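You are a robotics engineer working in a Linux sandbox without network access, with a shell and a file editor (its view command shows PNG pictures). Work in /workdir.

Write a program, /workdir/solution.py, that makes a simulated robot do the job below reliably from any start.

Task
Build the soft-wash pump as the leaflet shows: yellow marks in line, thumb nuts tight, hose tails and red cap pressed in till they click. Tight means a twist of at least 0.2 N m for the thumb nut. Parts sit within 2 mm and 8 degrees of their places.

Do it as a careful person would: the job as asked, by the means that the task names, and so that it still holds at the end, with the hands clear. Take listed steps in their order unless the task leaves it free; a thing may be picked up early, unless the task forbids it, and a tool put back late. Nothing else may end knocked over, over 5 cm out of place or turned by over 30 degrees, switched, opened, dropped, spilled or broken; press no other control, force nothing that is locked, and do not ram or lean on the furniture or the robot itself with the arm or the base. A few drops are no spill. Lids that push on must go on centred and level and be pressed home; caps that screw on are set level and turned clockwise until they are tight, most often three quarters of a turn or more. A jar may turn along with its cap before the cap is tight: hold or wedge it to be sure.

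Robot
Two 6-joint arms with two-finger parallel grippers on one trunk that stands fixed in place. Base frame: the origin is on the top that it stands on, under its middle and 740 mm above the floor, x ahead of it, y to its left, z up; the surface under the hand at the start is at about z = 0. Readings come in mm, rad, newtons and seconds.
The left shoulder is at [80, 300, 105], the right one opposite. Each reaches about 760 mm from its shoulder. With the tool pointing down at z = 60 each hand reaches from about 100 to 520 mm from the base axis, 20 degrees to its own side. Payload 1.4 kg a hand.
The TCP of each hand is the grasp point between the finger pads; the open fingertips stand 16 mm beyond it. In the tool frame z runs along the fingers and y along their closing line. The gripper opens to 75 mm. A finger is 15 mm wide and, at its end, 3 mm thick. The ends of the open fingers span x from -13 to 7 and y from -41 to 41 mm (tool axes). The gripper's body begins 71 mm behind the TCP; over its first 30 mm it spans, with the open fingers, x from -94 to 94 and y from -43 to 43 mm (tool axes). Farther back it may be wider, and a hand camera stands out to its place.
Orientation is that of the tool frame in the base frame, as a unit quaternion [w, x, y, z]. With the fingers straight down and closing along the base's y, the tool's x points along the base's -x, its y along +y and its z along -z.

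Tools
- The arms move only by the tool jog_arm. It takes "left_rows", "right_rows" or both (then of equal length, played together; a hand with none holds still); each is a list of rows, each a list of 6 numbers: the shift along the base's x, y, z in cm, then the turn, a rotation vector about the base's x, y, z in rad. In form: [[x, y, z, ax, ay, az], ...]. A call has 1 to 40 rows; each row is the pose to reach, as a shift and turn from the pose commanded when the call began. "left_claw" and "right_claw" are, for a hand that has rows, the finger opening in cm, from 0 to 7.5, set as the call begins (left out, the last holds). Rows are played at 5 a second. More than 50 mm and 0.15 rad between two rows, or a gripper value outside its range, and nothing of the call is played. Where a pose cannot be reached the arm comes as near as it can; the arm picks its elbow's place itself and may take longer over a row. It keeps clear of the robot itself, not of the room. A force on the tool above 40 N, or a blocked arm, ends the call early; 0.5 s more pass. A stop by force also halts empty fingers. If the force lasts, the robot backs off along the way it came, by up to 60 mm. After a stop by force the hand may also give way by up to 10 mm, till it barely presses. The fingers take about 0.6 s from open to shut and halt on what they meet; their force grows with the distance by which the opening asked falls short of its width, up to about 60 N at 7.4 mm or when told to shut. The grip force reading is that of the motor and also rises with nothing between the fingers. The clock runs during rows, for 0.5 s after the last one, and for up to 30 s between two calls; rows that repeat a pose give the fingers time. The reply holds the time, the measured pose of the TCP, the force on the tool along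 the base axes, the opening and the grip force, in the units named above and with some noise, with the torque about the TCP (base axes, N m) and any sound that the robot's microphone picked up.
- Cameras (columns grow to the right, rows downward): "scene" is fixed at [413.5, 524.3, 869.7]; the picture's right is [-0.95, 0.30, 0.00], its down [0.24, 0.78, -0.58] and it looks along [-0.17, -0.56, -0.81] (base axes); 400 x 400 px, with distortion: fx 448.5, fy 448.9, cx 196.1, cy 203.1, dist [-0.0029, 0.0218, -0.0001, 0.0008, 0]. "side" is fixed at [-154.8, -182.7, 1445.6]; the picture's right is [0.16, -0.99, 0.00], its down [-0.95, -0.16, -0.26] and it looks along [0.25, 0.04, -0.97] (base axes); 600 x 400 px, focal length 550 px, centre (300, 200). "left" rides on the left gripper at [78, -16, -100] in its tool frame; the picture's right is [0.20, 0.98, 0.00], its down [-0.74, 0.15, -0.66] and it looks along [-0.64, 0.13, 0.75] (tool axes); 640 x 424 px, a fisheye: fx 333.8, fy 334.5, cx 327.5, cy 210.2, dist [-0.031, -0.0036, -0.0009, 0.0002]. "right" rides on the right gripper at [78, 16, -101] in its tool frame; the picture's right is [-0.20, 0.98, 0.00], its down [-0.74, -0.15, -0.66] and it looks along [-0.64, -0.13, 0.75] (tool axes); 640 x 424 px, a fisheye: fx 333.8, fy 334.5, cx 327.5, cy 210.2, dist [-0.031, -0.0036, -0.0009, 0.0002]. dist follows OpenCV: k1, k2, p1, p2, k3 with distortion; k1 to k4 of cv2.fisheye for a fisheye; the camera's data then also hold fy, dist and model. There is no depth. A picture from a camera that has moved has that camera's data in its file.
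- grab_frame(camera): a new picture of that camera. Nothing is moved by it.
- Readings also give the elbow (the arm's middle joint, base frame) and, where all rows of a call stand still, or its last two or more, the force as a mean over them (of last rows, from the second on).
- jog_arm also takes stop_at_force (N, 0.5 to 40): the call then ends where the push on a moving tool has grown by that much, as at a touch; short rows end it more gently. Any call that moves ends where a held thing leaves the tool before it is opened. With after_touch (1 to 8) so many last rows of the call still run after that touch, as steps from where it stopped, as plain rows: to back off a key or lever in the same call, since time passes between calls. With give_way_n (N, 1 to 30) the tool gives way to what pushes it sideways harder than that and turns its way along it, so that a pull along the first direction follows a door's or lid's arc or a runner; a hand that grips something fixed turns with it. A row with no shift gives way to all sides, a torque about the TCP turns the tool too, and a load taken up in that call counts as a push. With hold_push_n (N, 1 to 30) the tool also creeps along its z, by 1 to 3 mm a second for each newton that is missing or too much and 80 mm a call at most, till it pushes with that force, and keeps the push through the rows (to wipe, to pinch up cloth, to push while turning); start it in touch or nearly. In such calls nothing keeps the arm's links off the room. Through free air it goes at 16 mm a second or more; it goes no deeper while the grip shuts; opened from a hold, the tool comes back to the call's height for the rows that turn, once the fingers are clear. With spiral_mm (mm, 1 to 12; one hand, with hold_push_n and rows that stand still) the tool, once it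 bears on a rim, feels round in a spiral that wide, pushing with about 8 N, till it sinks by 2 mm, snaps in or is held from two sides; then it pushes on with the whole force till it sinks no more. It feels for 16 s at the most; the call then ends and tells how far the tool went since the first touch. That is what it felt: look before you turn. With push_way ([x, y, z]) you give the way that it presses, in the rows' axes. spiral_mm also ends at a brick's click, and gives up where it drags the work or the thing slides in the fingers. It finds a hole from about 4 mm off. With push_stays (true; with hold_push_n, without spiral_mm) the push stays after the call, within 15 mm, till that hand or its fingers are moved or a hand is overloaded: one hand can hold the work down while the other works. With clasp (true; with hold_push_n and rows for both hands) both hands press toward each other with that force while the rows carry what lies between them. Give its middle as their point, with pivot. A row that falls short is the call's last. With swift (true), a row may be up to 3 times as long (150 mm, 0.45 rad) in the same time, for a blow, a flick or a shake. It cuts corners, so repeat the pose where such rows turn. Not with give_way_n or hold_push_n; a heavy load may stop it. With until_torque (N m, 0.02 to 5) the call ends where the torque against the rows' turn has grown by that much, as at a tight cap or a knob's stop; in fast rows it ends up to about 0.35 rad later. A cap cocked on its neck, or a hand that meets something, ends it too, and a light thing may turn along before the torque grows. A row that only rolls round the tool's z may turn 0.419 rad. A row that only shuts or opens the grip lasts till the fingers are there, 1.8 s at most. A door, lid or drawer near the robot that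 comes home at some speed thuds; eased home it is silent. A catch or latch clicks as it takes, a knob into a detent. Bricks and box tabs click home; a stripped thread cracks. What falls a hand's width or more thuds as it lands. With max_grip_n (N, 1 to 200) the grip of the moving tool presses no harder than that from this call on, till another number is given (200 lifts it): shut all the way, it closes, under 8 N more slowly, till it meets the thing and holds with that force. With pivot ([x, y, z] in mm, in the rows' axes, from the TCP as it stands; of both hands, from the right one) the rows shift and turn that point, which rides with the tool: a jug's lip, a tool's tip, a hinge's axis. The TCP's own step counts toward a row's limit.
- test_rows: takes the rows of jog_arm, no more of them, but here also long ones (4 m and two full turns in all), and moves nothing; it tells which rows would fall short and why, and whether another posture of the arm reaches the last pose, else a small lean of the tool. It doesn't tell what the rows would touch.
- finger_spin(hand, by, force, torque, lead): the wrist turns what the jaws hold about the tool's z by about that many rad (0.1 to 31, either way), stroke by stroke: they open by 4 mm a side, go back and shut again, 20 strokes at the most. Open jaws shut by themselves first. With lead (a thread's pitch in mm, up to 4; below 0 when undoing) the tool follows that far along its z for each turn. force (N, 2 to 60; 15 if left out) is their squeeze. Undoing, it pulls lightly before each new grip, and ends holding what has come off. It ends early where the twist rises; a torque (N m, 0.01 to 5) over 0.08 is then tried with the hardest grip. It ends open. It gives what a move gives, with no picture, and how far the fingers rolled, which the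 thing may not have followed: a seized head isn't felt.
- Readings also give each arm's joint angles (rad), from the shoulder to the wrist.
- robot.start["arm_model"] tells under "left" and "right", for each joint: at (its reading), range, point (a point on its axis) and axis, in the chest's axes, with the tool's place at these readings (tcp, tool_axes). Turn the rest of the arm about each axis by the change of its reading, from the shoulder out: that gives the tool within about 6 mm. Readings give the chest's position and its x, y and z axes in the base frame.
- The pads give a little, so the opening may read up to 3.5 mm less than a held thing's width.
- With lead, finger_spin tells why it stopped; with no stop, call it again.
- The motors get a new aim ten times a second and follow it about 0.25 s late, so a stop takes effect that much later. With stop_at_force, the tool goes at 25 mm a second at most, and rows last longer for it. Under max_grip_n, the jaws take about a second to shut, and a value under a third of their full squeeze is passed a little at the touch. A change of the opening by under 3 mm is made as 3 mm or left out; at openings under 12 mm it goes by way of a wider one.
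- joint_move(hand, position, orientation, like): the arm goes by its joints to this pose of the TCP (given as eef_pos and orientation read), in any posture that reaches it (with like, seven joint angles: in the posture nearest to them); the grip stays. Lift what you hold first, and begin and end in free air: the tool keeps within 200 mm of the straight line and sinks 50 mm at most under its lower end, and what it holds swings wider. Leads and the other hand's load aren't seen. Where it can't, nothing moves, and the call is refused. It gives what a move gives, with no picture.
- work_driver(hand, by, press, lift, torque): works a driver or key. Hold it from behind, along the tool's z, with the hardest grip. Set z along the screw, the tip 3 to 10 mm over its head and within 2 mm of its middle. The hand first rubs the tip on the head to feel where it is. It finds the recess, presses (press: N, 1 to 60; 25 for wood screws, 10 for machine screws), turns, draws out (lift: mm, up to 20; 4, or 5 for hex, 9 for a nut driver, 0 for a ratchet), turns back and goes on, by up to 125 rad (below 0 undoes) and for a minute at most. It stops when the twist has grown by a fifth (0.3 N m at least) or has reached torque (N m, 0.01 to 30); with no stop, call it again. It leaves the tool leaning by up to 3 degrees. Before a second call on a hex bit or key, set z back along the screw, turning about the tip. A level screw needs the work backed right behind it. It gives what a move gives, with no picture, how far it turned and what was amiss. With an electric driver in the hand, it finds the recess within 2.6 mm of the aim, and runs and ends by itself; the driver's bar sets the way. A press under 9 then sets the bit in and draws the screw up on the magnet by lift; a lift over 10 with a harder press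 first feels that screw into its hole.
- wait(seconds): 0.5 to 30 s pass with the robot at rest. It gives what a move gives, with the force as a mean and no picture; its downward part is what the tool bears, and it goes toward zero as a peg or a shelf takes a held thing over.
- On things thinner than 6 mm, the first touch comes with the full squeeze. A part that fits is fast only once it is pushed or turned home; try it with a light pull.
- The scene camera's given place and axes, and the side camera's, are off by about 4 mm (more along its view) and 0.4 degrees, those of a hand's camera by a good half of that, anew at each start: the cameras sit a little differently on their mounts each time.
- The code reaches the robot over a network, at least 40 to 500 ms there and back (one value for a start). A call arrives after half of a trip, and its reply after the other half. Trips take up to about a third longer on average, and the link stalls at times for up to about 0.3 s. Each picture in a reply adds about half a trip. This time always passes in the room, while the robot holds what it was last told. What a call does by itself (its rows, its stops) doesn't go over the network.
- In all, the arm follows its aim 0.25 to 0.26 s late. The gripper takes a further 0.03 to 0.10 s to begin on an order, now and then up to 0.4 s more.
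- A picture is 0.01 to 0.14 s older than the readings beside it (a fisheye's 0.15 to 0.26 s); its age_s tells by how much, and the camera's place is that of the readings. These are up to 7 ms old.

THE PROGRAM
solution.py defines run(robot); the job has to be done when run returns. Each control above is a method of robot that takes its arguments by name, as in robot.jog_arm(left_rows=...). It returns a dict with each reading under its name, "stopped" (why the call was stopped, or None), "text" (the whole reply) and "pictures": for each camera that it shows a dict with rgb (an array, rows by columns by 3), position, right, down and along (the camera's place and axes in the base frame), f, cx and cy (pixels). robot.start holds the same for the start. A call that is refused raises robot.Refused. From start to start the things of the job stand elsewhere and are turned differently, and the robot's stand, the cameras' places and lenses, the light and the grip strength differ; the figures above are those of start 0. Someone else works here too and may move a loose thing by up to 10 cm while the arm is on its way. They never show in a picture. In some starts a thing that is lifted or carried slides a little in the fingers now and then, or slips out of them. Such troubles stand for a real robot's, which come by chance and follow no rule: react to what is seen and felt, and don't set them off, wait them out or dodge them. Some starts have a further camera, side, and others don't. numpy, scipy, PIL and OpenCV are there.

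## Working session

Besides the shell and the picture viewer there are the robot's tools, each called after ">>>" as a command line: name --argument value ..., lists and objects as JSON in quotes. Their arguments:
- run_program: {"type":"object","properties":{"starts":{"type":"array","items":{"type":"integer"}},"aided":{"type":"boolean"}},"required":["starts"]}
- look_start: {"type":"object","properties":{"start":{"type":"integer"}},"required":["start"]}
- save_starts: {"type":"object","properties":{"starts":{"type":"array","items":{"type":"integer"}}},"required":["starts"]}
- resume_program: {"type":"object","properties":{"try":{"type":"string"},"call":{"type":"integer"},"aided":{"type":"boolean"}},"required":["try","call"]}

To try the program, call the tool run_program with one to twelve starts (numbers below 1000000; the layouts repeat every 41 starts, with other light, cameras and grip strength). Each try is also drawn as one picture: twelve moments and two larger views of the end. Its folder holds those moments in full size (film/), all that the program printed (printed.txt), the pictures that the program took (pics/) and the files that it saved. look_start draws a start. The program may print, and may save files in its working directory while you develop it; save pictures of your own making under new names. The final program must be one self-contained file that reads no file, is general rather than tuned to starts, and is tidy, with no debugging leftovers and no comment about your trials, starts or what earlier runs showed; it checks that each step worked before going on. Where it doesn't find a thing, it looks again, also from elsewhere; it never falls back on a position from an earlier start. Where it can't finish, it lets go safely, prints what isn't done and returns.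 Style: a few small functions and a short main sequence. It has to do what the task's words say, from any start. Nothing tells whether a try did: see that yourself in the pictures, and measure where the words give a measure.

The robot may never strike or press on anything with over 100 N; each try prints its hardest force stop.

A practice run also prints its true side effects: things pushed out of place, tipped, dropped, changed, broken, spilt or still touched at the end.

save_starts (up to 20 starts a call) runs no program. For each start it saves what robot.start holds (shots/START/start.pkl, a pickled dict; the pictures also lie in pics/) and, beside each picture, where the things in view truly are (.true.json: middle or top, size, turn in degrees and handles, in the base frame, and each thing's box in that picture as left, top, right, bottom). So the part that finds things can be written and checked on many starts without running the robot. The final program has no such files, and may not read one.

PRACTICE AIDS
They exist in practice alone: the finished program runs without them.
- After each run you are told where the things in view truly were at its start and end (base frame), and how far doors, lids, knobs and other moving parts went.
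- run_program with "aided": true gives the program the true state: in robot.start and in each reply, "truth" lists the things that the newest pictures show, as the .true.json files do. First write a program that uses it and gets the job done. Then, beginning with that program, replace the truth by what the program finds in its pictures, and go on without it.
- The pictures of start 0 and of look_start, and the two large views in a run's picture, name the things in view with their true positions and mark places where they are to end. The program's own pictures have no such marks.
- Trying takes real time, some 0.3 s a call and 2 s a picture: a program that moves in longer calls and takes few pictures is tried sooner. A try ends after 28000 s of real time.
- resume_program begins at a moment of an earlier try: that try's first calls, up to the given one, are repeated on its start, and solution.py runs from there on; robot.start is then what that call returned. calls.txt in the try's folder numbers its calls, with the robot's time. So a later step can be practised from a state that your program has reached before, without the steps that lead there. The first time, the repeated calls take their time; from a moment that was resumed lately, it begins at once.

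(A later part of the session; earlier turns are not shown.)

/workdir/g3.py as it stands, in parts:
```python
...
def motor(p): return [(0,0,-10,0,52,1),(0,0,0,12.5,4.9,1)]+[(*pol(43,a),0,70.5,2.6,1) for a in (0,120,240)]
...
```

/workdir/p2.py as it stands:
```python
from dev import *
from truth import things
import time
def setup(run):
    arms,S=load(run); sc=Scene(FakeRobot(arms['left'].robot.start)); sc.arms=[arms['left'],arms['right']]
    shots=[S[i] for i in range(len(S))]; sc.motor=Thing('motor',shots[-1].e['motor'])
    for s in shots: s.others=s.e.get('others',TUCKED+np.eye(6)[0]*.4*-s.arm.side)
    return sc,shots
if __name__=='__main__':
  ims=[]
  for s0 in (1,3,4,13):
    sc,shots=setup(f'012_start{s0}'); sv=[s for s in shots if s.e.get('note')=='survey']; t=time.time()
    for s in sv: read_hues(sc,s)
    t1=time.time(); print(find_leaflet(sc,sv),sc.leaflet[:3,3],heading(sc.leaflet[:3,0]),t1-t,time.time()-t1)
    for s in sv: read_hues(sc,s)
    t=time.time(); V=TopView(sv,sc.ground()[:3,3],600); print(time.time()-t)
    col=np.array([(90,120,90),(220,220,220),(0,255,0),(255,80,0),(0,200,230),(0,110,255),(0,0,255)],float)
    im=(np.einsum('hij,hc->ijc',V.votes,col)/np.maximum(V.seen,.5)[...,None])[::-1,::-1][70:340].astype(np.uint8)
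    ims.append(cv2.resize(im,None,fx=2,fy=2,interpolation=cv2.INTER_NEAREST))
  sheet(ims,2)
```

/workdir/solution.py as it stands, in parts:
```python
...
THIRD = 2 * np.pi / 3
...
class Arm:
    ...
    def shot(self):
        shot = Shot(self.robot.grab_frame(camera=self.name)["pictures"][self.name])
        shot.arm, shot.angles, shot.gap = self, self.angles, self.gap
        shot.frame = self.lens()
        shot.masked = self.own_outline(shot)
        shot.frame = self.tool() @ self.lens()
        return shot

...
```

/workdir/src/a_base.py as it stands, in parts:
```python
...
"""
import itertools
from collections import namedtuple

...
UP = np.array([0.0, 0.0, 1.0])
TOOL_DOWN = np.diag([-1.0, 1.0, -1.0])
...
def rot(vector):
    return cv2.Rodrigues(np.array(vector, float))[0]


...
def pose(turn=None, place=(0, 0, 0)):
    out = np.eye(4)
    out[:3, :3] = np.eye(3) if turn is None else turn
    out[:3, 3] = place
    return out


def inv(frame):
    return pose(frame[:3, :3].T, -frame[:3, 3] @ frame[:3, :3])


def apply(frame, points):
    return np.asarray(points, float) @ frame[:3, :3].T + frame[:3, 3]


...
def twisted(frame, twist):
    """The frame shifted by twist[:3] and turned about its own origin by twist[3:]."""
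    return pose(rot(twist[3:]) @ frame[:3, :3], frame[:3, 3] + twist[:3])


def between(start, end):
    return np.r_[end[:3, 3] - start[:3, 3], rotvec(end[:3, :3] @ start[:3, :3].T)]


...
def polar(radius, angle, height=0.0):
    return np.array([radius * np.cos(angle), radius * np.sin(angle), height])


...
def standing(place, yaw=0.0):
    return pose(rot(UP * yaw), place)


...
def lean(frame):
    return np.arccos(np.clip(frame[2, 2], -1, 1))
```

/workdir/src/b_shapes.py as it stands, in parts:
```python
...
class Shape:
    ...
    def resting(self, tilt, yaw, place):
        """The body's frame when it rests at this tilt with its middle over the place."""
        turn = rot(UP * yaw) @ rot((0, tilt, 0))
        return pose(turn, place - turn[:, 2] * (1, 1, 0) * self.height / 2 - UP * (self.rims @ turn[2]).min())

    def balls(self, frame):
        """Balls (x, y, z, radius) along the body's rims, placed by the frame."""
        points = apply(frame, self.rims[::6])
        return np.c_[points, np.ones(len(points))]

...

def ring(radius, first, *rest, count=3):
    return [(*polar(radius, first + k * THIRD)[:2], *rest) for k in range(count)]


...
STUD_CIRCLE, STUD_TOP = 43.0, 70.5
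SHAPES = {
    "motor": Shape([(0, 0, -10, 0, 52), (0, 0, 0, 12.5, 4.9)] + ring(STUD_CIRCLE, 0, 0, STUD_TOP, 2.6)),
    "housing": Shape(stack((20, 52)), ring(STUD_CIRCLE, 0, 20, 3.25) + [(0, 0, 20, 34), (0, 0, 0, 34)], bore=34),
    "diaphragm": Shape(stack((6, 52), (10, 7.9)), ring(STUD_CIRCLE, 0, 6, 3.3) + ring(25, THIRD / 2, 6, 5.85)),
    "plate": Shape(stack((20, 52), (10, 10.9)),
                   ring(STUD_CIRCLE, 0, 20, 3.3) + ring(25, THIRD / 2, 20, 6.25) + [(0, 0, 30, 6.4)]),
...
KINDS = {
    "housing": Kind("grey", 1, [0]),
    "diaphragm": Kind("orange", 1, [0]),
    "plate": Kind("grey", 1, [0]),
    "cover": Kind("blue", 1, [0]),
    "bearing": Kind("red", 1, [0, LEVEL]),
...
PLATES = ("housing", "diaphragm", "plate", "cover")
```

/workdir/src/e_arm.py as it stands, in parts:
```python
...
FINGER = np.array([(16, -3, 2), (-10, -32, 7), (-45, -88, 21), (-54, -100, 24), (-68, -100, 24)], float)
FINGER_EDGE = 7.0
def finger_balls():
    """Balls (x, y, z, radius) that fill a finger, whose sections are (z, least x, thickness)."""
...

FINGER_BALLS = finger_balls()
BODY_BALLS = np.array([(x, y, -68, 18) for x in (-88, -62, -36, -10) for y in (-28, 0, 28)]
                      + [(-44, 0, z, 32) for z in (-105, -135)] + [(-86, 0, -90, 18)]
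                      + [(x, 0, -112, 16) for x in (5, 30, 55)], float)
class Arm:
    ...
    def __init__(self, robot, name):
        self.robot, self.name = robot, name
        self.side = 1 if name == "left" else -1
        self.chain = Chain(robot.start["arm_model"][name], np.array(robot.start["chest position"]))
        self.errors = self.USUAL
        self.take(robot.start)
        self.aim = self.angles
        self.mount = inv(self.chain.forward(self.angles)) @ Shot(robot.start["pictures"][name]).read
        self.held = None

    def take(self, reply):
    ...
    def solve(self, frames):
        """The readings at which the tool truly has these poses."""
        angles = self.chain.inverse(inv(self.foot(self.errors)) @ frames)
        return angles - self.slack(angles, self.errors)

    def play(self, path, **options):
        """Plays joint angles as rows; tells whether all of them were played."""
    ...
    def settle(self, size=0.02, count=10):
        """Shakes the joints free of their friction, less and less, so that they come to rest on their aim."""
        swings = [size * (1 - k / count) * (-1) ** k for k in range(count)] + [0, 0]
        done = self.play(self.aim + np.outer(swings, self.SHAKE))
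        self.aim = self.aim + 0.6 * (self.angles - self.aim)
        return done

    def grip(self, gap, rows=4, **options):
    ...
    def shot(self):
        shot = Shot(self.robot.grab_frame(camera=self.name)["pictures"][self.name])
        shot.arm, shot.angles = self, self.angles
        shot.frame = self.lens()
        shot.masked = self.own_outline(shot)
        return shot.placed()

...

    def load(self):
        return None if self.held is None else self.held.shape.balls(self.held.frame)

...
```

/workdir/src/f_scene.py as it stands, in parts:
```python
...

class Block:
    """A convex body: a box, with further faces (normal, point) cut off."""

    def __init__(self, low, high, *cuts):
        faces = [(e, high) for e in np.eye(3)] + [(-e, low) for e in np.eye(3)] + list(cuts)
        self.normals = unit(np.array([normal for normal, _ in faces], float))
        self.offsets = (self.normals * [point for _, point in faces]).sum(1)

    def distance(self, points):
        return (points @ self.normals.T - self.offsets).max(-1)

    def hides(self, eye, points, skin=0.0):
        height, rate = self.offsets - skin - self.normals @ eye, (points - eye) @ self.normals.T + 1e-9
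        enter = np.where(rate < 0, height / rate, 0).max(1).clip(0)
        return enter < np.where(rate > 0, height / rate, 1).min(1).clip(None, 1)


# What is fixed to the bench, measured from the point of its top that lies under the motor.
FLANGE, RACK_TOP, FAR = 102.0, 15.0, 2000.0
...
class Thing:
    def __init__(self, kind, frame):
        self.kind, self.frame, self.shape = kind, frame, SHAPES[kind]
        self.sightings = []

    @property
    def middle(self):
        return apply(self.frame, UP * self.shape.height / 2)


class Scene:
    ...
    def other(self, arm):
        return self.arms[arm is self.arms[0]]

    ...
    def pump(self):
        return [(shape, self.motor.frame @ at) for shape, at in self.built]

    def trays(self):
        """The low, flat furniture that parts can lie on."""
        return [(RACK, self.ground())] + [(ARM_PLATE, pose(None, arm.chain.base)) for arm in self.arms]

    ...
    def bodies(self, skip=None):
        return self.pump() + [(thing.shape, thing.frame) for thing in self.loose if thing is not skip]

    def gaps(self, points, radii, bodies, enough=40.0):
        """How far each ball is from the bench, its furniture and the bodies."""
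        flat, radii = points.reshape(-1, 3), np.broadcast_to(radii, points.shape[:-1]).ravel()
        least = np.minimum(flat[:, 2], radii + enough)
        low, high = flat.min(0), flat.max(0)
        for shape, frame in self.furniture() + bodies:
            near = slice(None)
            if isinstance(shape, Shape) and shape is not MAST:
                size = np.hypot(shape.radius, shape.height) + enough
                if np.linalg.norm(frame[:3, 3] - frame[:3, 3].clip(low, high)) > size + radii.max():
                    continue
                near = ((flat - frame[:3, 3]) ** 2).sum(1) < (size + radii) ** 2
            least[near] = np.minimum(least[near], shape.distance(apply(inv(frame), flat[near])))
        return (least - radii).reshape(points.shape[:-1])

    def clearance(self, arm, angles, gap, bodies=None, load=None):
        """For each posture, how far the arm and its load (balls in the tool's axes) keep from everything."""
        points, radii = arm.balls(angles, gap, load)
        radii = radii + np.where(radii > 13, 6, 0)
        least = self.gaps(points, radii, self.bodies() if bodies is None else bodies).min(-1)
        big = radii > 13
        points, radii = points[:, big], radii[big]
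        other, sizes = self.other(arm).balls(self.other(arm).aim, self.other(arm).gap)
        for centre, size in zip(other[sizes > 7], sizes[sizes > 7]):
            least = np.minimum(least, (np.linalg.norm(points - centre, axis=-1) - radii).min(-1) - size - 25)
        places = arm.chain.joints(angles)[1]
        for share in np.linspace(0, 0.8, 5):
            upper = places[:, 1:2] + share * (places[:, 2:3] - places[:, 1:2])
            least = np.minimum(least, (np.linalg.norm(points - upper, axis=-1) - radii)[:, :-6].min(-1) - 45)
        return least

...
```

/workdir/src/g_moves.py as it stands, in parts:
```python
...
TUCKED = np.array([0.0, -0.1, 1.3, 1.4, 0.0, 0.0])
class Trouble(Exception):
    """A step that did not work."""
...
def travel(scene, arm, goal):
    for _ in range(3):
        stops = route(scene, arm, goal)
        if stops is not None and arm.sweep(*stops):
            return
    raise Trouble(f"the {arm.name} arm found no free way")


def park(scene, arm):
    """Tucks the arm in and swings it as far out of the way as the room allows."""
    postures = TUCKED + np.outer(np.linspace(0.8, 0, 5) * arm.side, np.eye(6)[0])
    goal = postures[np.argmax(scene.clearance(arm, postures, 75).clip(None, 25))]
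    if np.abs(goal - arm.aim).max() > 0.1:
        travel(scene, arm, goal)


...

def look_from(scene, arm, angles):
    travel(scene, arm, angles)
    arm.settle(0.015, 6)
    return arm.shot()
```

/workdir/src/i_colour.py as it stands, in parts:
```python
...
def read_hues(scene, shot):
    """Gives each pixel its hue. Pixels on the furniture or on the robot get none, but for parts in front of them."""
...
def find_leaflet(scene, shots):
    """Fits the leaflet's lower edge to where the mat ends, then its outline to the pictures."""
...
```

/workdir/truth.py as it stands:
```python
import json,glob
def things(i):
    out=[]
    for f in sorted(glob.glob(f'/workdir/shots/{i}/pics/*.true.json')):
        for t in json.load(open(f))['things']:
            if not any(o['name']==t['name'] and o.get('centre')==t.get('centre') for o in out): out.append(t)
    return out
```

```bash
cd /workdir; python3 - <<'E'
import re
def sub(f,a,b):
    s=open(f).read(); assert a in s,(f,a); open(f,'w').write(s.replace(a,b,1))
sub('src/a_base.py','import itertools\n','import copy\nimport itertools\n')
# Block moves to the shapes
s=open('src/f_scene.py').read()
i,j=s.index('class Block'),s.index('# What is fixed')
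blk=s[i:j]; open('src/f_scene.py','w').write(s[:i].rstrip('\n')+'\n\n'+s[j:])
sub('src/b_shapes.py','def ring(',blk+'def ring(')
sub('src/e_arm.py','''FINGER_BALLS = finger_balls()
''','''def finger_blocks():
    blocks = []
    for (front, least, thin), (back, wide, thick) in zip(FINGER[:2], FINGER[1:]):
        blocks.append(Block((wide, 0, back), (FINGER_EDGE, thick, front),
                            ((back - front, 0, least - wide), (least, 0, front)),
                            ((0, front - back, thick - thin), (0, thin, front))))
    return blocks


FINGER_BALLS, FINGER_BLOCKS = finger_balls(), finger_blocks()
''')
sub('src/e_arm.py','''        self.held = None
''','''        self.held = self.home = self.mat_colour = None
''')
sub('src/e_arm.py','''        self.aim = self.aim + 0.6 * (self.angles - self.aim)
        return done
''','''        miss = self.angles - self.aim
        self.aim = self.aim + miss * np.interp(np.abs(miss), (0.002, 0.008), (0.5, 1))
        return done

    def glide(self, frame, step=8.0, shake=0.008, **options):
        """Moves the tool straight to the pose, with a tremor that keeps the joints from sticking."""
        start = self.tool(self.aim)
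        twist = between(start, frame)
        count = int(max(np.linalg.norm(twist[:3]) / step, np.linalg.norm(twist[3:]) / 0.08)) + 2
        path = self.solve(np.array([twisted(start, twist * share) for share in np.linspace(0, 1, count + 1)[1:]]))
        tremor = np.outer(shake * (-1) ** np.arange(count), self.SHAKE)
        return self.play([*(path + tremor), path[-1]], **options)
''')
sub('src/e_arm.py','''    def load(self):''','''    def fingers(self, gap):
        """The fingers as bodies in the tool's axes."""
        return [(block, pose(np.diag([1, side, 1]), (0, side * gap / 2, 0))) for side in (-1, 1) for block in FINGER_BLOCKS]

    def load(self):''')
sub('src/e_arm.py','shot.arm, shot.angles = self, self.angles','shot.arm, shot.angles, shot.gap = self, self.angles, self.gap')
sub('src/f_scene.py','def clearance(self, arm, angles, gap, bodies=None, load=None):','def clearance(self, arm, angles, gap, bodies=None, load=None, parked=False):')
sub('src/f_scene.py','''        other, sizes = self.other(arm).balls(self.other(arm).aim, self.other(arm).gap)
        for centre, size in zip(other[sizes > 7], sizes[sizes > 7]):
''','''        other = self.other(arm)
        centres, sizes = other.balls(other.home if parked else other.aim, other.gap)
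        near = (sizes > 7) & (np.linalg.norm(centres - centres.clip(points.min((0, 1)), points.max((0, 1))), axis=1) < 160)
        for centre, size in zip(centres[near], sizes[near]):
''')
sub('src/g_moves.py','''    postures = TUCKED + np.outer(np.linspace(0.8, 0, 5) * arm.side, np.eye(6)[0])
    goal = postures[np.argmax(scene.clearance(arm, postures, 75).clip(None, 25))]
    if np.abs(goal - arm.aim).max() > 0.1:
        travel(scene, arm, goal)
''','''    if arm.home is None:
        postures = TUCKED + np.outer(np.linspace(0.8, 0, 5) * arm.side, np.eye(6)[0])
        arm.home = postures[np.argmax(scene.clearance(arm, postures, 75).clip(None, 25))]
    if np.abs(arm.home - arm.aim).max() > 0.1:
        travel(scene, arm, arm.home)
''')
sub('src/g_moves.py','''    arm.settle(0.015, 6)
    return arm.shot()
''','''    arm.settle(0.015, 6)
    return look(scene, arm)
''')
sub('src/g_moves.py','def look_from(','''def look(scene, arm):
    shot = arm.shot()
    shot.others = scene.other(arm).angles
    return shot


def look_from(''')
E
cat > src/l_grasps.py <<'E'


# ---------------------------------------------------------------- choosing grasps

# The band of a part that is gripped: its heights, its width, its distance from the axis, and the squeeze.
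Hold = namedtuple("Hold", "low high width aside force", defaults=(0, 200))
HOLDS = {"housing": Hold(0, 20, 18, 43), "diaphragm": Hold(6, 16, 15.8), "plate": Hold(20, 30, 21.8),
         "cover": Hold(20, 36, 38), "bearing": Hold(0, 12, 32), "piston": Hold(6, 15.7, 17.8),
         "inlet": Hold(6, 16, 15.4), "outlet": Hold(6, 16, 15.4), "nut": Hold(20, 32, 25.6),
         "tail": Hold(10, 22, 16.5), "cap": Hold(0, 22, 30)}
SIDES = 36
AROUND = np.array([standing((0, 0, 0), yaw) for yaw in np.arange(SIDES) * 2 * np.pi / SIDES])
PICK_SLACK, RELEASE_SLACK, HOVER, NEVER = 14.0, 6.0, 40.0, 1e3


@functools.lru_cache(None)
def grasps_of(kind):
    """Tool poses in the part's axes, by style and by side, and how poor the hold of each style is."""
    hold, styles, costs = HOLDS[kind], [], []
    band = np.array([(x, 0, z) for x in (-2, 0, 2) for z in np.linspace(hold.low, hold.high, 21)])
    pitches = np.arange(-0.8, 0.85, 0.1) if kind in PLATES else np.arange(-2.75, 2.8, 0.125)
    for pitch, share, depth, aside in itertools.product(pitches, (0.35, 0.5, 0.7), (13, 11, 8, 4), {hold.aside, -hold.aside}):
        turn = rot((0, -pitch, 0)) @ TOOL_DOWN
        tool = pose(turn, (0, aside, hold.low + share * (hold.high - hold.low)) - turn @ (2.5 if depth > 9 else 0.5, 0, depth))
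        x, _, z = apply(inv(tool), band).T
        overlap = (hold.high - hold.low) * np.mean((x < FINGER_EDGE) & (z < 16) & (z > -12) & (x > np.maximum(z - 19, -10)))
        if overlap > 4.5:
            styles.append(tool)
            costs.append(8 * np.exp(-overlap / 4) + 0.8 * abs(pitch))
    return AROUND @ np.array(styles)[:, None], np.array(costs)


def strain(scene, arm, tools, gap, rise, bodies):
    """How near to joint limits and to things the arm comes when the tool sinks to these poses from so high up."""
    flat = tools.reshape(-1, 4, 4)
    cost = np.full(len(flat), NEVER)
    corners = np.r_[FINGER_BALLS[:5], BODY_BALLS[1:12:3], [(88, 0, -108, 21)]]
    good = np.flatnonzero((flat[:, 2, :3] @ corners[:, :3].T + flat[:, 2, 3:] - corners[:, 3]).min(1) > 0)
    paths = arm.solve(flat[good] + np.multiply.outer(np.linspace(0, rise, 4), pose(np.zeros((3, 3)), UP) * (1, 1, 1, 0)
                                                     + np.outer((0, 0, 1, 0), (0, 0, 0, 1)))[:, None])
    room = np.minimum(arm.chain.room(paths), 1.35 - np.abs(paths[..., 4])).min(0)
    clear = np.where(room > 0.04, 99.0, -1)
    for path in paths:
        if (clear > 0.5).any():
            clear[clear > 0.5] = np.minimum(clear[clear > 0.5], scene.clearance(arm, path[clear > 0.5], gap, bodies, parked=True))
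    cost[good] = np.where(clear > 0.5, 8 * np.exp(-clear.clip(0) / 1.5) + 6 * np.exp(-room.clip(0) / 0.08)
                          + 0.4 * paths[0, :, 4] ** 2 + 0.1 * paths[0, :, 5] ** 2, NEVER)
    return cost.reshape(tools.shape[:-2])
E
python3 - <<'E'
import re
f='/workdir/src/l_grasps.py'; s=open(f).read()
i=s.index('    paths = arm.solve('); j=s.index('    room = np.minimum(arm.chain.room(paths)')
s=s[:i]+'    paths = arm.solve(np.array([pose(None, UP * height) @ flat[good] for height in np.linspace(0, rise, 4)]))\n'+s[j:]
open(f,'w').write(s)
f='/workdir/src/a_base.py'; s=open(f).read(); open(f,'w').write(s.replace('import itertools\n','import functools\nimport itertools\n',1))
E
cat > aid.py <<'E'


NAME={'cam bearing':'bearing','diaphragm piston':'piston','inlet valve':'inlet','outlet valve':'outlet','thumb nut':'nut','hose tail':'tail','drive housing':'housing','diaphragm plate':'diaphragm','valve plate':'plate','pump cover':'cover'}
def thing_of(t):
    k = NAME.get(t['name']) or ('cap' if 'cap' in t['name'] else None)
    if k is None: return None
    yaw = t['yaw'] + (90 if k in PLATES else 180 if k == 'nut' else 0)
    th = Thing(k, SHAPES[k].resting(np.radians(t['tilt']), np.radians(yaw), np.array(t['centre']) * (1, 1, 0)))
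    th.frame[2, 3] += t['centre'][2] - th.middle[2] if abs(t['centre'][2] - th.middle[2]) > 2.5 else 0
    return th
E
cat > q2.py <<'E'
from p2 import *
exec(open('aid.py').read())
for s0 in (1,3):
    sc,shots=setup(f'012_start{s0}')
    sv=[s for s in shots if s.e.get('note')=='survey']
    for s in sv: read_hues(sc,s)
    find_leaflet(sc,sv)
    for a in sc.arms: a.home=a.aim=TUCKED+np.eye(6)[0]*.4*a.side
    sc.loose=[thing_of(t) for t in things(s0)]
    print(sc.motor.frame[:3,3])
    for th in sc.loose:
        t=time.time(); G,c=grasps_of(th.kind); out=[]
        for a in sc.arms:
            v=strain(sc,a,th.frame@G,HOLDS[th.kind].width+PICK_SLACK,HOVER,sc.bodies())+c[:,None]
            p=np.arctan2(G[:,0,0,2],-G[:,0,2,2])[v.min(1)<NEVER]
            out+=[(v<NEVER).sum(),v.min().round(1),(p.min().round(2),p.max().round(2)) if len(p) else None]
        print(th.kind,th.middle.round(),round(lean(th.frame),1),G.shape[0],*out,round(time.time()-t,1))
E
python3 q2.py
```

```text
[ 350.92 -218.06  102.  ]
bearing [ 179. -392.    6.] 0.0 540 0 1000.4 None 752 0.9 (np.float64(-0.62), np.float64(0.75)) 0.6
housing [ 186. -170.   10.] 0.0 408 1958 0.7 (np.float64(-0.4), np.float64(0.8)) 1241 0.9 (np.float64(-0.4), np.float64(0.8)) 3.2
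diaphragm [162.   4.   8.] 0.0 204 1487 1.4 (np.float64(-0.6), np.float64(0.8)) 1497 0.8 (np.float64(-0.6), np.float64(0.8)) 2.2
piston [ 445. -261.    8.] 0.0 540 0 1000.7 None 463 1.4 (np.float64(-0.5), np.float64(0.75)) 0.7
inlet [ 247. -514.    8.] 0.0 540 0 1000.7 None 1696 0.9 (np.float64(-0.62), np.float64(0.88)) 1.3
piston [ 484. -247.    8.] 0.0 540 0 1000.7 None 741 1.5 (np.float64(-0.62), np.float64(0.88)) 0.7
inlet [ 348. -555.    8.] 0.0 540 0 1000.7 None 1508 0.8 (np.float64(-0.62), np.float64(0.88)) 1.2
piston [ 481. -471.    8.] 0.0 540 0 1000.7 None 1112 0.9 (np.float64(-0.5), np.float64(0.88)) 0.9
inlet [ 483. -303.    8.] 0.0 540 0 1000.7 None 731 1.0 (np.float64(-0.62), np.float64(0.88)) 0.8
plate [378. -47.  15.] 0.0 204 1393 1.2 (np.float64(-0.7), np.float64(0.8)) 2089 0.9 (np.float64(-0.8), np.float64(0.8)) 2.5
outlet [ 197. -301.    8.] 0.0 540 45 1.5 (np.float64(0.75), np.float64(0.75)) 1450 0.9 (np.float64(-0.5), np.float64(0.75)) 1.3
cover [513. 192.  22.] 0.0 204 1069 0.6 (np.float64(-0.8), np.float64(0.8)) 0 1000.1 None 0.9
nut [ 541. -476.   13.] 1.6 540 0 1000.4 None 20 4.6 (np.float64(-2.0), np.float64(2.38)) 0.5
nut [ 105. -449.   13.] 1.6 540 0 1000.4 None 701 2.2 (np.float64(-2.12), np.float64(2.38)) 0.7
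nut [ 491. -562.   13.] 1.6 540 0 1000.4 None 151 1.8 (np.float64(-1.75), np.float64(1.25)) 0.4
tail [ 549. -566.    9.] 1.7 540 0 1000.4 None 119 3.0 (np.float64(-2.25), np.float64(2.5)) 0.4
[352.94  86.33 102.  ]
bearing [ 292. -264.    6.] 0.0 540 28 1.4 (np.float64(0.62), np.float64(0.75)) 933 1.2 (np.float64(-0.5), np.float64(0.75)) 0.5
housing [138. 172.  10.] 0.0 408 1460 1.1 (np.float64(-0.2), np.float64(0.8)) 1387 0.7 (np.float64(-0.4), np.float64(0.8)) 2.8
diaphragm [322. 451.   8.] 0.0 204 2339 1.1 (np.float64(-0.6), np.float64(0.8)) 0 1000.7 None 1.4
piston [410.  -6.   8.] 3.1 540 20 6.2 (np.float64(-2.62), np.float64(-2.38)) 33 3.6 (np.float64(-2.62), np.float64(-2.5)) 0.1
inlet [ 472. -126.    8.] 0.0 540 147 1.3 (np.float64(0.62), np.float64(0.88)) 1366 1.1 (np.float64(-0.62), np.float64(0.88)) 1.1
piston [145. -73.   8.] 0.0 540 1294 0.9 (np.float64(-0.62), np.float64(0.88)) 1626 0.8 (np.float64(-0.62), np.float64(0.75)) 2.0
inlet [ 370. -308.    8.] 0.0 540 0 1000.7 None 2230 0.8 (np.float64(-0.62), np.float64(0.75)) 1.3
piston [249. 121.   8.] 0.0 540 944 1.0 (np.float64(-0.62), np.float64(0.88)) 484 1.2 (np.float64(-0.38), np.float64(0.88)) 1.5
inlet [452. -21.   8.] 0.0 540 413 1.2 (np.float64(-0.5), np.float64(0.88)) 523 1.0 (np.float64(-0.5), np.float64(0.88)) 0.9
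plate [308. 248.  15.] 0.0 204 1618 1.5 (np.float64(-0.7), np.float64(0.8)) 85 1.5 (np.float64(0.7), np.float64(0.8)) 1.6
outlet [  93. -119.    8.] 0.0 540 536 1.4 (np.float64(-0.62), np.float64(0.88)) 1603 0.8 (np.float64(-0.62), np.float64(0.75)) 1.7
cover [546. 473.  22.] 0.0 204 723 0.6 (np.float64(-0.8), np.float64(0.8)) 0 1000.1 None 0.5
nut [ 254. -141.   13.] 1.6 540 412 2.1 (np.float64(1.75), np.float64(2.38)) 289 2.5 (np.float64(-2.12), np.float64(1.88)) 0.9
nut [455.  79.  13.] 1.6 540 0 1000.4 None 0 1000.4 None 0.5
nut [85.  8. 13.] 1.6 540 127 2.2 (np.float64(1.0), np.float64(2.25)) 143 1.8 (np.float64(-1.25), np.float64(1.62)) 0.7
tail [250. -32.   9.] 1.7 540 247 2.1 (np.float64(-1.5), np.float64(1.62)) 140 1.6 (np.float64(-1.5), np.float64(-0.88)) 0.7
```

```bash
cd /workdir; python3 - <<'E'
f='/workdir/src/l_grasps.py'; s=open(f).read()
s=s.replace('''    corners = np.r_[FINGER_BALLS[:5], BODY_BALLS[1:12:3], [(88, 0, -108, 21)]]
''','''    corners = np.r_[FINGER_BALLS[[0, 4, 45]] + (0, gap / 2, 0, 0), [(88, 18, -108, 21)]]
    corners = np.r_[corners, corners * (1, -1, 1, 1)]
''').replace('np.linspace(0, rise, 4)','np.linspace(0, rise, 3)')
s+='''

def free_spots(scene, thing):
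    """Places on the mat with room for the thing: one between the arms, one before each, then any."""
    spots = np.array([(x, y, 0.0) for x in range(90, 480, 15) for y in range(-540, 541, 15)])
    room = scene.gaps(spots + 9 * UP, 0.0, scene.bodies(thing), 200, scene.trays(), floor=False) - thing.shape.radius
    aims = [(220, 0, 0), (280, 250, 0), (280, -250, 0)]
    while True:
        aim = aims.pop(0) if aims else np.r_[scene.dice.uniform((120, -400), (450, 400)), 0]
        yield spots[np.argmax(4 * room.clip(None, 45) - 500 * (room < 15) - np.linalg.norm(spots - aim, axis=1))]


class Stop:
    """A pose in which a part can be left, that in which it then rests, and the cost of each grasp for both."""

    def __init__(self, release, rest, leave, take):
        self.release, self.rest, self.leave, self.take = release, rest, leave, take


def grasp_costs(scene, kind, frame, slack, rise, bodies):
    tools = frame @ grasps_of(kind)[0]
    return np.array([strain(scene, arm, tools, HOLDS[kind].width + slack, rise, bodies) for arm in scene.arms])


def stops_at(scene, thing, spot):
    """The poses in which the thing could be put down at the spot, to be gripped anew."""
    shape, bodies = thing.shape, scene.bodies(thing)

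    def costs(frame):
        return grasp_costs(scene, thing.kind, frame, PICK_SLACK, HOVER, bodies)

    rest = standing(spot)
    if thing.kind in PLATES:
        cost = costs(rest)
        return [Stop(*[rest @ AROUND[k]] * 2, *[np.roll(cost, -k, 2)] * 2) for k in range(SIDES)]
    stops = [Stop(rest, rest, *[costs(rest)] * 2)] if thing.kind != "tail" else []
    if lean(thing.frame) > 0.5:
        tilt = max(tilt for tilt in KINDS[thing.kind].rests if tilt < 2)
        for yaw in scene.dice.uniform(0, 2 * np.pi) + np.arange(6) * np.pi / 3:
            rest = shape.resting(tilt, yaw, spot)
            take = costs(rest)
            release = shape.resting(tilt + 0.33, yaw, spot) if lean(thing.frame) > 2.5 else rest
            stops.append(Stop(release, rest, take if release is rest else costs(release), take))
    return stops


def plan_move(scene, thing, seats, rise):
    """The arm and grasp to take the thing with, and the stop to leave it at if it can't go straight to its seat."""
    kind, hold_costs = thing.kind, grasps_of(thing.kind)[1][:, None]

    def link(take, leave):
        return take + hold_costs + (leave if kind in PLATES else leave.min(2, keepdims=True))

    start = grasp_costs(scene, kind, thing.frame, PICK_SLACK, HOVER, scene.bodies())
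    goal = np.min([grasp_costs(scene, kind, seat, RELEASE_SLACK, rise, scene.bodies(thing) + [(thing.shape, seat)])
                   for seat in seats], 0)
    best, stop, stops = link(start, goal), None, []
    for tries, spot in zip(range(7), free_spots(scene, thing)):
        if best.min() < 9 + 4 * tries or start.min() >= NEVER:
            break
        stops += stops_at(scene, thing, spot)
        to_go = np.array([link(each.take, goal).min() for each in stops])
        for near in [stops[k] for k in np.argsort(to_go)[:4]]:
            to_go = np.minimum(to_go, [link(each.take, near.leave).min() + 5 + to_go[stops.index(near)] for each in stops])
        for each, rest in zip(stops, to_go):
            costs = link(start, each.leave) + 5 + rest
            if costs.min() < best.min():
                best, stop = costs, each
    if best.min() >= NEVER:
        raise Trouble(f"no grasp was found for the {kind}")
    arm, style, side = np.unravel_index(best.argmin(), best.shape)
    return scene.arms[arm], grasps_of(kind)[0][style, side], stop, best.min()
'''
open(f,'w').write(s)
f='/workdir/src/f_scene.py'; s=open(f).read()
s=s.replace('''    def gaps(self, points, radii, bodies, enough=40.0):''','''    def gaps(self, points, radii, bodies, enough=40.0, floor=True):''')
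s=s.replace('least = np.minimum(flat[:, 2], radii + enough)','least = np.minimum(flat[:, 2] if floor else FAR, radii + enough)')
s=s.replace('''    def __init__(self, kind, frame):
        self.kind, self.frame, self.shape = kind, frame, SHAPES[kind]
''','''    def __init__(self, kind, frame):
        self.kind, self.frame, self.shape = kind, frame, SHAPES[kind]
        self.body = [(self.shape, np.eye(4))]
''')
open(f,'w').write(s)
f='/workdir/src/l_grasps.py'; s=open(f).read()
s=s.replace("scene.gaps(spots + 9 * UP, 0.0, scene.bodies(thing), 200, scene.trays(), floor=False)","scene.gaps(spots + 5 * UP, 0.0, scene.bodies(thing), 200, floor=False)")
open(f,'w').write(s)
E
cat > src/k_seats.py <<'E'


# ---------------------------------------------------------------- the leaflet's steps

# A part's place in the motor's axes, and how far above it the part meets the hole or pin that guides it.
Seat = namedtuple("Seat", "kind frame lead")
STEPS = [
    Seat("bearing", standing((0, 0, 0)), 12.5),
    Seat("housing", standing((0, 0, 0)), STUD_TOP),
    Seat("diaphragm", standing((0, 0, 20)), STUD_TOP - 20),
    *[Seat("piston", standing(polar(25, (k + 0.5) * THIRD, 20)), 6) for k in (0, 2, 1)],
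    Seat("plate", standing((0, 0, 26)), STUD_TOP - 26),
    *[Seat("inlet", standing(polar(25, (k + 0.5) * THIRD, 40)), 6) for k in (0, 2, 1)],
    Seat("outlet", standing((0, 0, 50)), 6),
    Seat("cover", standing((0, 0, 46)), STUD_TOP - 46),
    *[Seat("nut", standing(polar(STUD_CIRCLE, k * THIRD, 66)), STUD_TOP - 66) for k in range(3)],
    Seat("cap", standing((0, 0, 82)), 8),
    *[Seat("tail", standing(polar(37, side * THIRD / 2, 66.5)), 10) for side in (-1, 1)],
]


def turns_of(kind):
    """The turns about its own axis that leave a part the same."""
    return AROUND[:1] if kind == "cover" else AROUND[::SIDES // 3] if kind in PLATES else AROUND


def rise_over(seat):
    """How far above its seat a part is clear of the pump."""
    return max(seat.lead, STUD_TOP - seat.frame[2, 3]) + 9
E
cat > q3.py <<'E'
from p2 import *
exec(open('aid.py').read())
for s0 in (1,3):
    sc,shots=setup(f'012_start{s0}')
    sv=[s for s in shots if s.e.get('note')=='survey']
    for s in sv: read_hues(sc,s)
    find_leaflet(sc,sv)
    for a in sc.arms: a.home=a.aim=TUCKED+np.eye(6)[0]*.4*a.side
    sc.loose=[thing_of(t) for t in things(s0)]
    print(sc.motor.frame[:3,3])
    for seat in STEPS:
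        th=[t for t in sc.loose if t.kind==seat.kind]
        if th:
            th=th[0]; t=time.time()
            seats=sc.motor.frame@seat.frame@turns_of(seat.kind)[:3 if seat.kind in PLATES else 1]
            try:
                a,g,stop,c=plan_move(sc,th,seats,rise_over(seat))
                print(th.kind,th.middle.round(),round(lean(th.frame),1),a.name,'pitch %.2f'%np.arctan2(-g[2,0],-g[2,2]),stop and (stop.rest[:3,3].round(),round(lean(stop.rest),1)),'cost %.1f'%c,round(time.time()-t,1))
            except Trouble as e: print(e, round(time.time()-t,1))
            sc.loose.remove(th)
        sc.built.append((SHAPES[seat.kind],seat.frame))
E
python3 q3.py
```

```text
[ 350.92 -218.06  102.  ]
bearing [ 179. -392.    6.] 0.0 right pitch 0.25 None cost 4.2 1.2
housing [ 186. -170.   10.] 0.0 right pitch 0.60 None cost 5.3 5.0
diaphragm [162.   4.   8.] 0.0 right pitch 0.60 None cost 3.7 3.7
piston [ 445. -261.    8.] 0.0 right pitch 0.25 None cost 3.5 1.9
piston [ 484. -247.    8.] 0.0 right pitch 0.75 None cost 2.2 1.8
piston [ 481. -471.    8.] 0.0 right pitch 0.62 None cost 2.0 2.1
plate [378. -47.  15.] 0.0 right pitch 0.80 None cost 2.1 3.8
inlet [ 247. -514.    8.] 0.0 right pitch 0.62 None cost 1.9 2.6
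inlet [ 348. -555.    8.] 0.0 right pitch 0.62 None cost 1.9 2.3
inlet [ 483. -303.    8.] 0.0 right pitch 0.62 None cost 2.0 2.1
outlet [ 197. -301.    8.] 0.0 left pitch 0.88 None cost 3.5 3.0
cover [513. 192.  22.] 0.0 left pitch 0.30 (array([225.,   0.,   0.]), np.float64(0.0)) cost 7.7 4.6
nut [ 541. -476.   13.] 1.6 right pitch -1.75 (array([216.,  13.,  13.]), np.float64(1.6)) cost 12.0 7.3
nut [ 105. -449.   13.] 1.6 right pitch 1.00 None cost 3.1 2.3
nut [ 491. -562.   13.] 1.6 right pitch 1.12 None cost 5.6 1.9
tail [ 549. -566.    9.] 1.7 right pitch -2.00 (array([245.,  -6.,  11.]), np.float64(1.7)) cost 11.0 3.2
[352.94  86.33 102.  ]
bearing [ 292. -264.    6.] 0.0 right pitch -0.00 (array([195.,  15.,   0.]), np.float64(0.0)) cost 10.6 2.0
housing [138. 172.  10.] 0.0 left pitch 0.50 None cost 3.4 4.9
diaphragm [322. 451.   8.] 0.0 left pitch 0.40 None cost 2.9 2.5
piston [410.  -6.   8.] 3.1 left pitch -2.38 (array([208., 293.,   9.]), np.float64(1.6)) cost 15.8 7.0
piston [145. -73.   8.] 0.0 left pitch 0.50 None cost 2.3 2.6
piston [249. 121.   8.] 0.0 left pitch 0.62 None cost 2.6 2.6
plate [308. 248.  15.] 0.0 left pitch 0.50 None cost 3.5 3.1
inlet [ 472. -126.    8.] 0.0 right pitch 0.62 None cost 2.5 2.3
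inlet [ 370. -308.    8.] 0.0 right pitch 0.62 None cost 4.0 2.4
inlet [452. -21.   8.] 0.0 left pitch 0.50 None cost 2.5 2.2
outlet [  93. -119.    8.] 0.0 left pitch 0.50 None cost 2.5 3.7
cover [546. 473.  22.] 0.0 left pitch 0.50 None cost 2.3 1.2
nut [ 254. -141.   13.] 1.6 right pitch 1.25 None cost 3.8 2.3
no grasp was found for the nut 2.5
nut [85.  8. 13.] 1.6 left pitch 1.38 None cost 3.2 2.6
tail [250. -32.   9.] 1.7 right pitch -1.00 None cost 4.4 2.0
```

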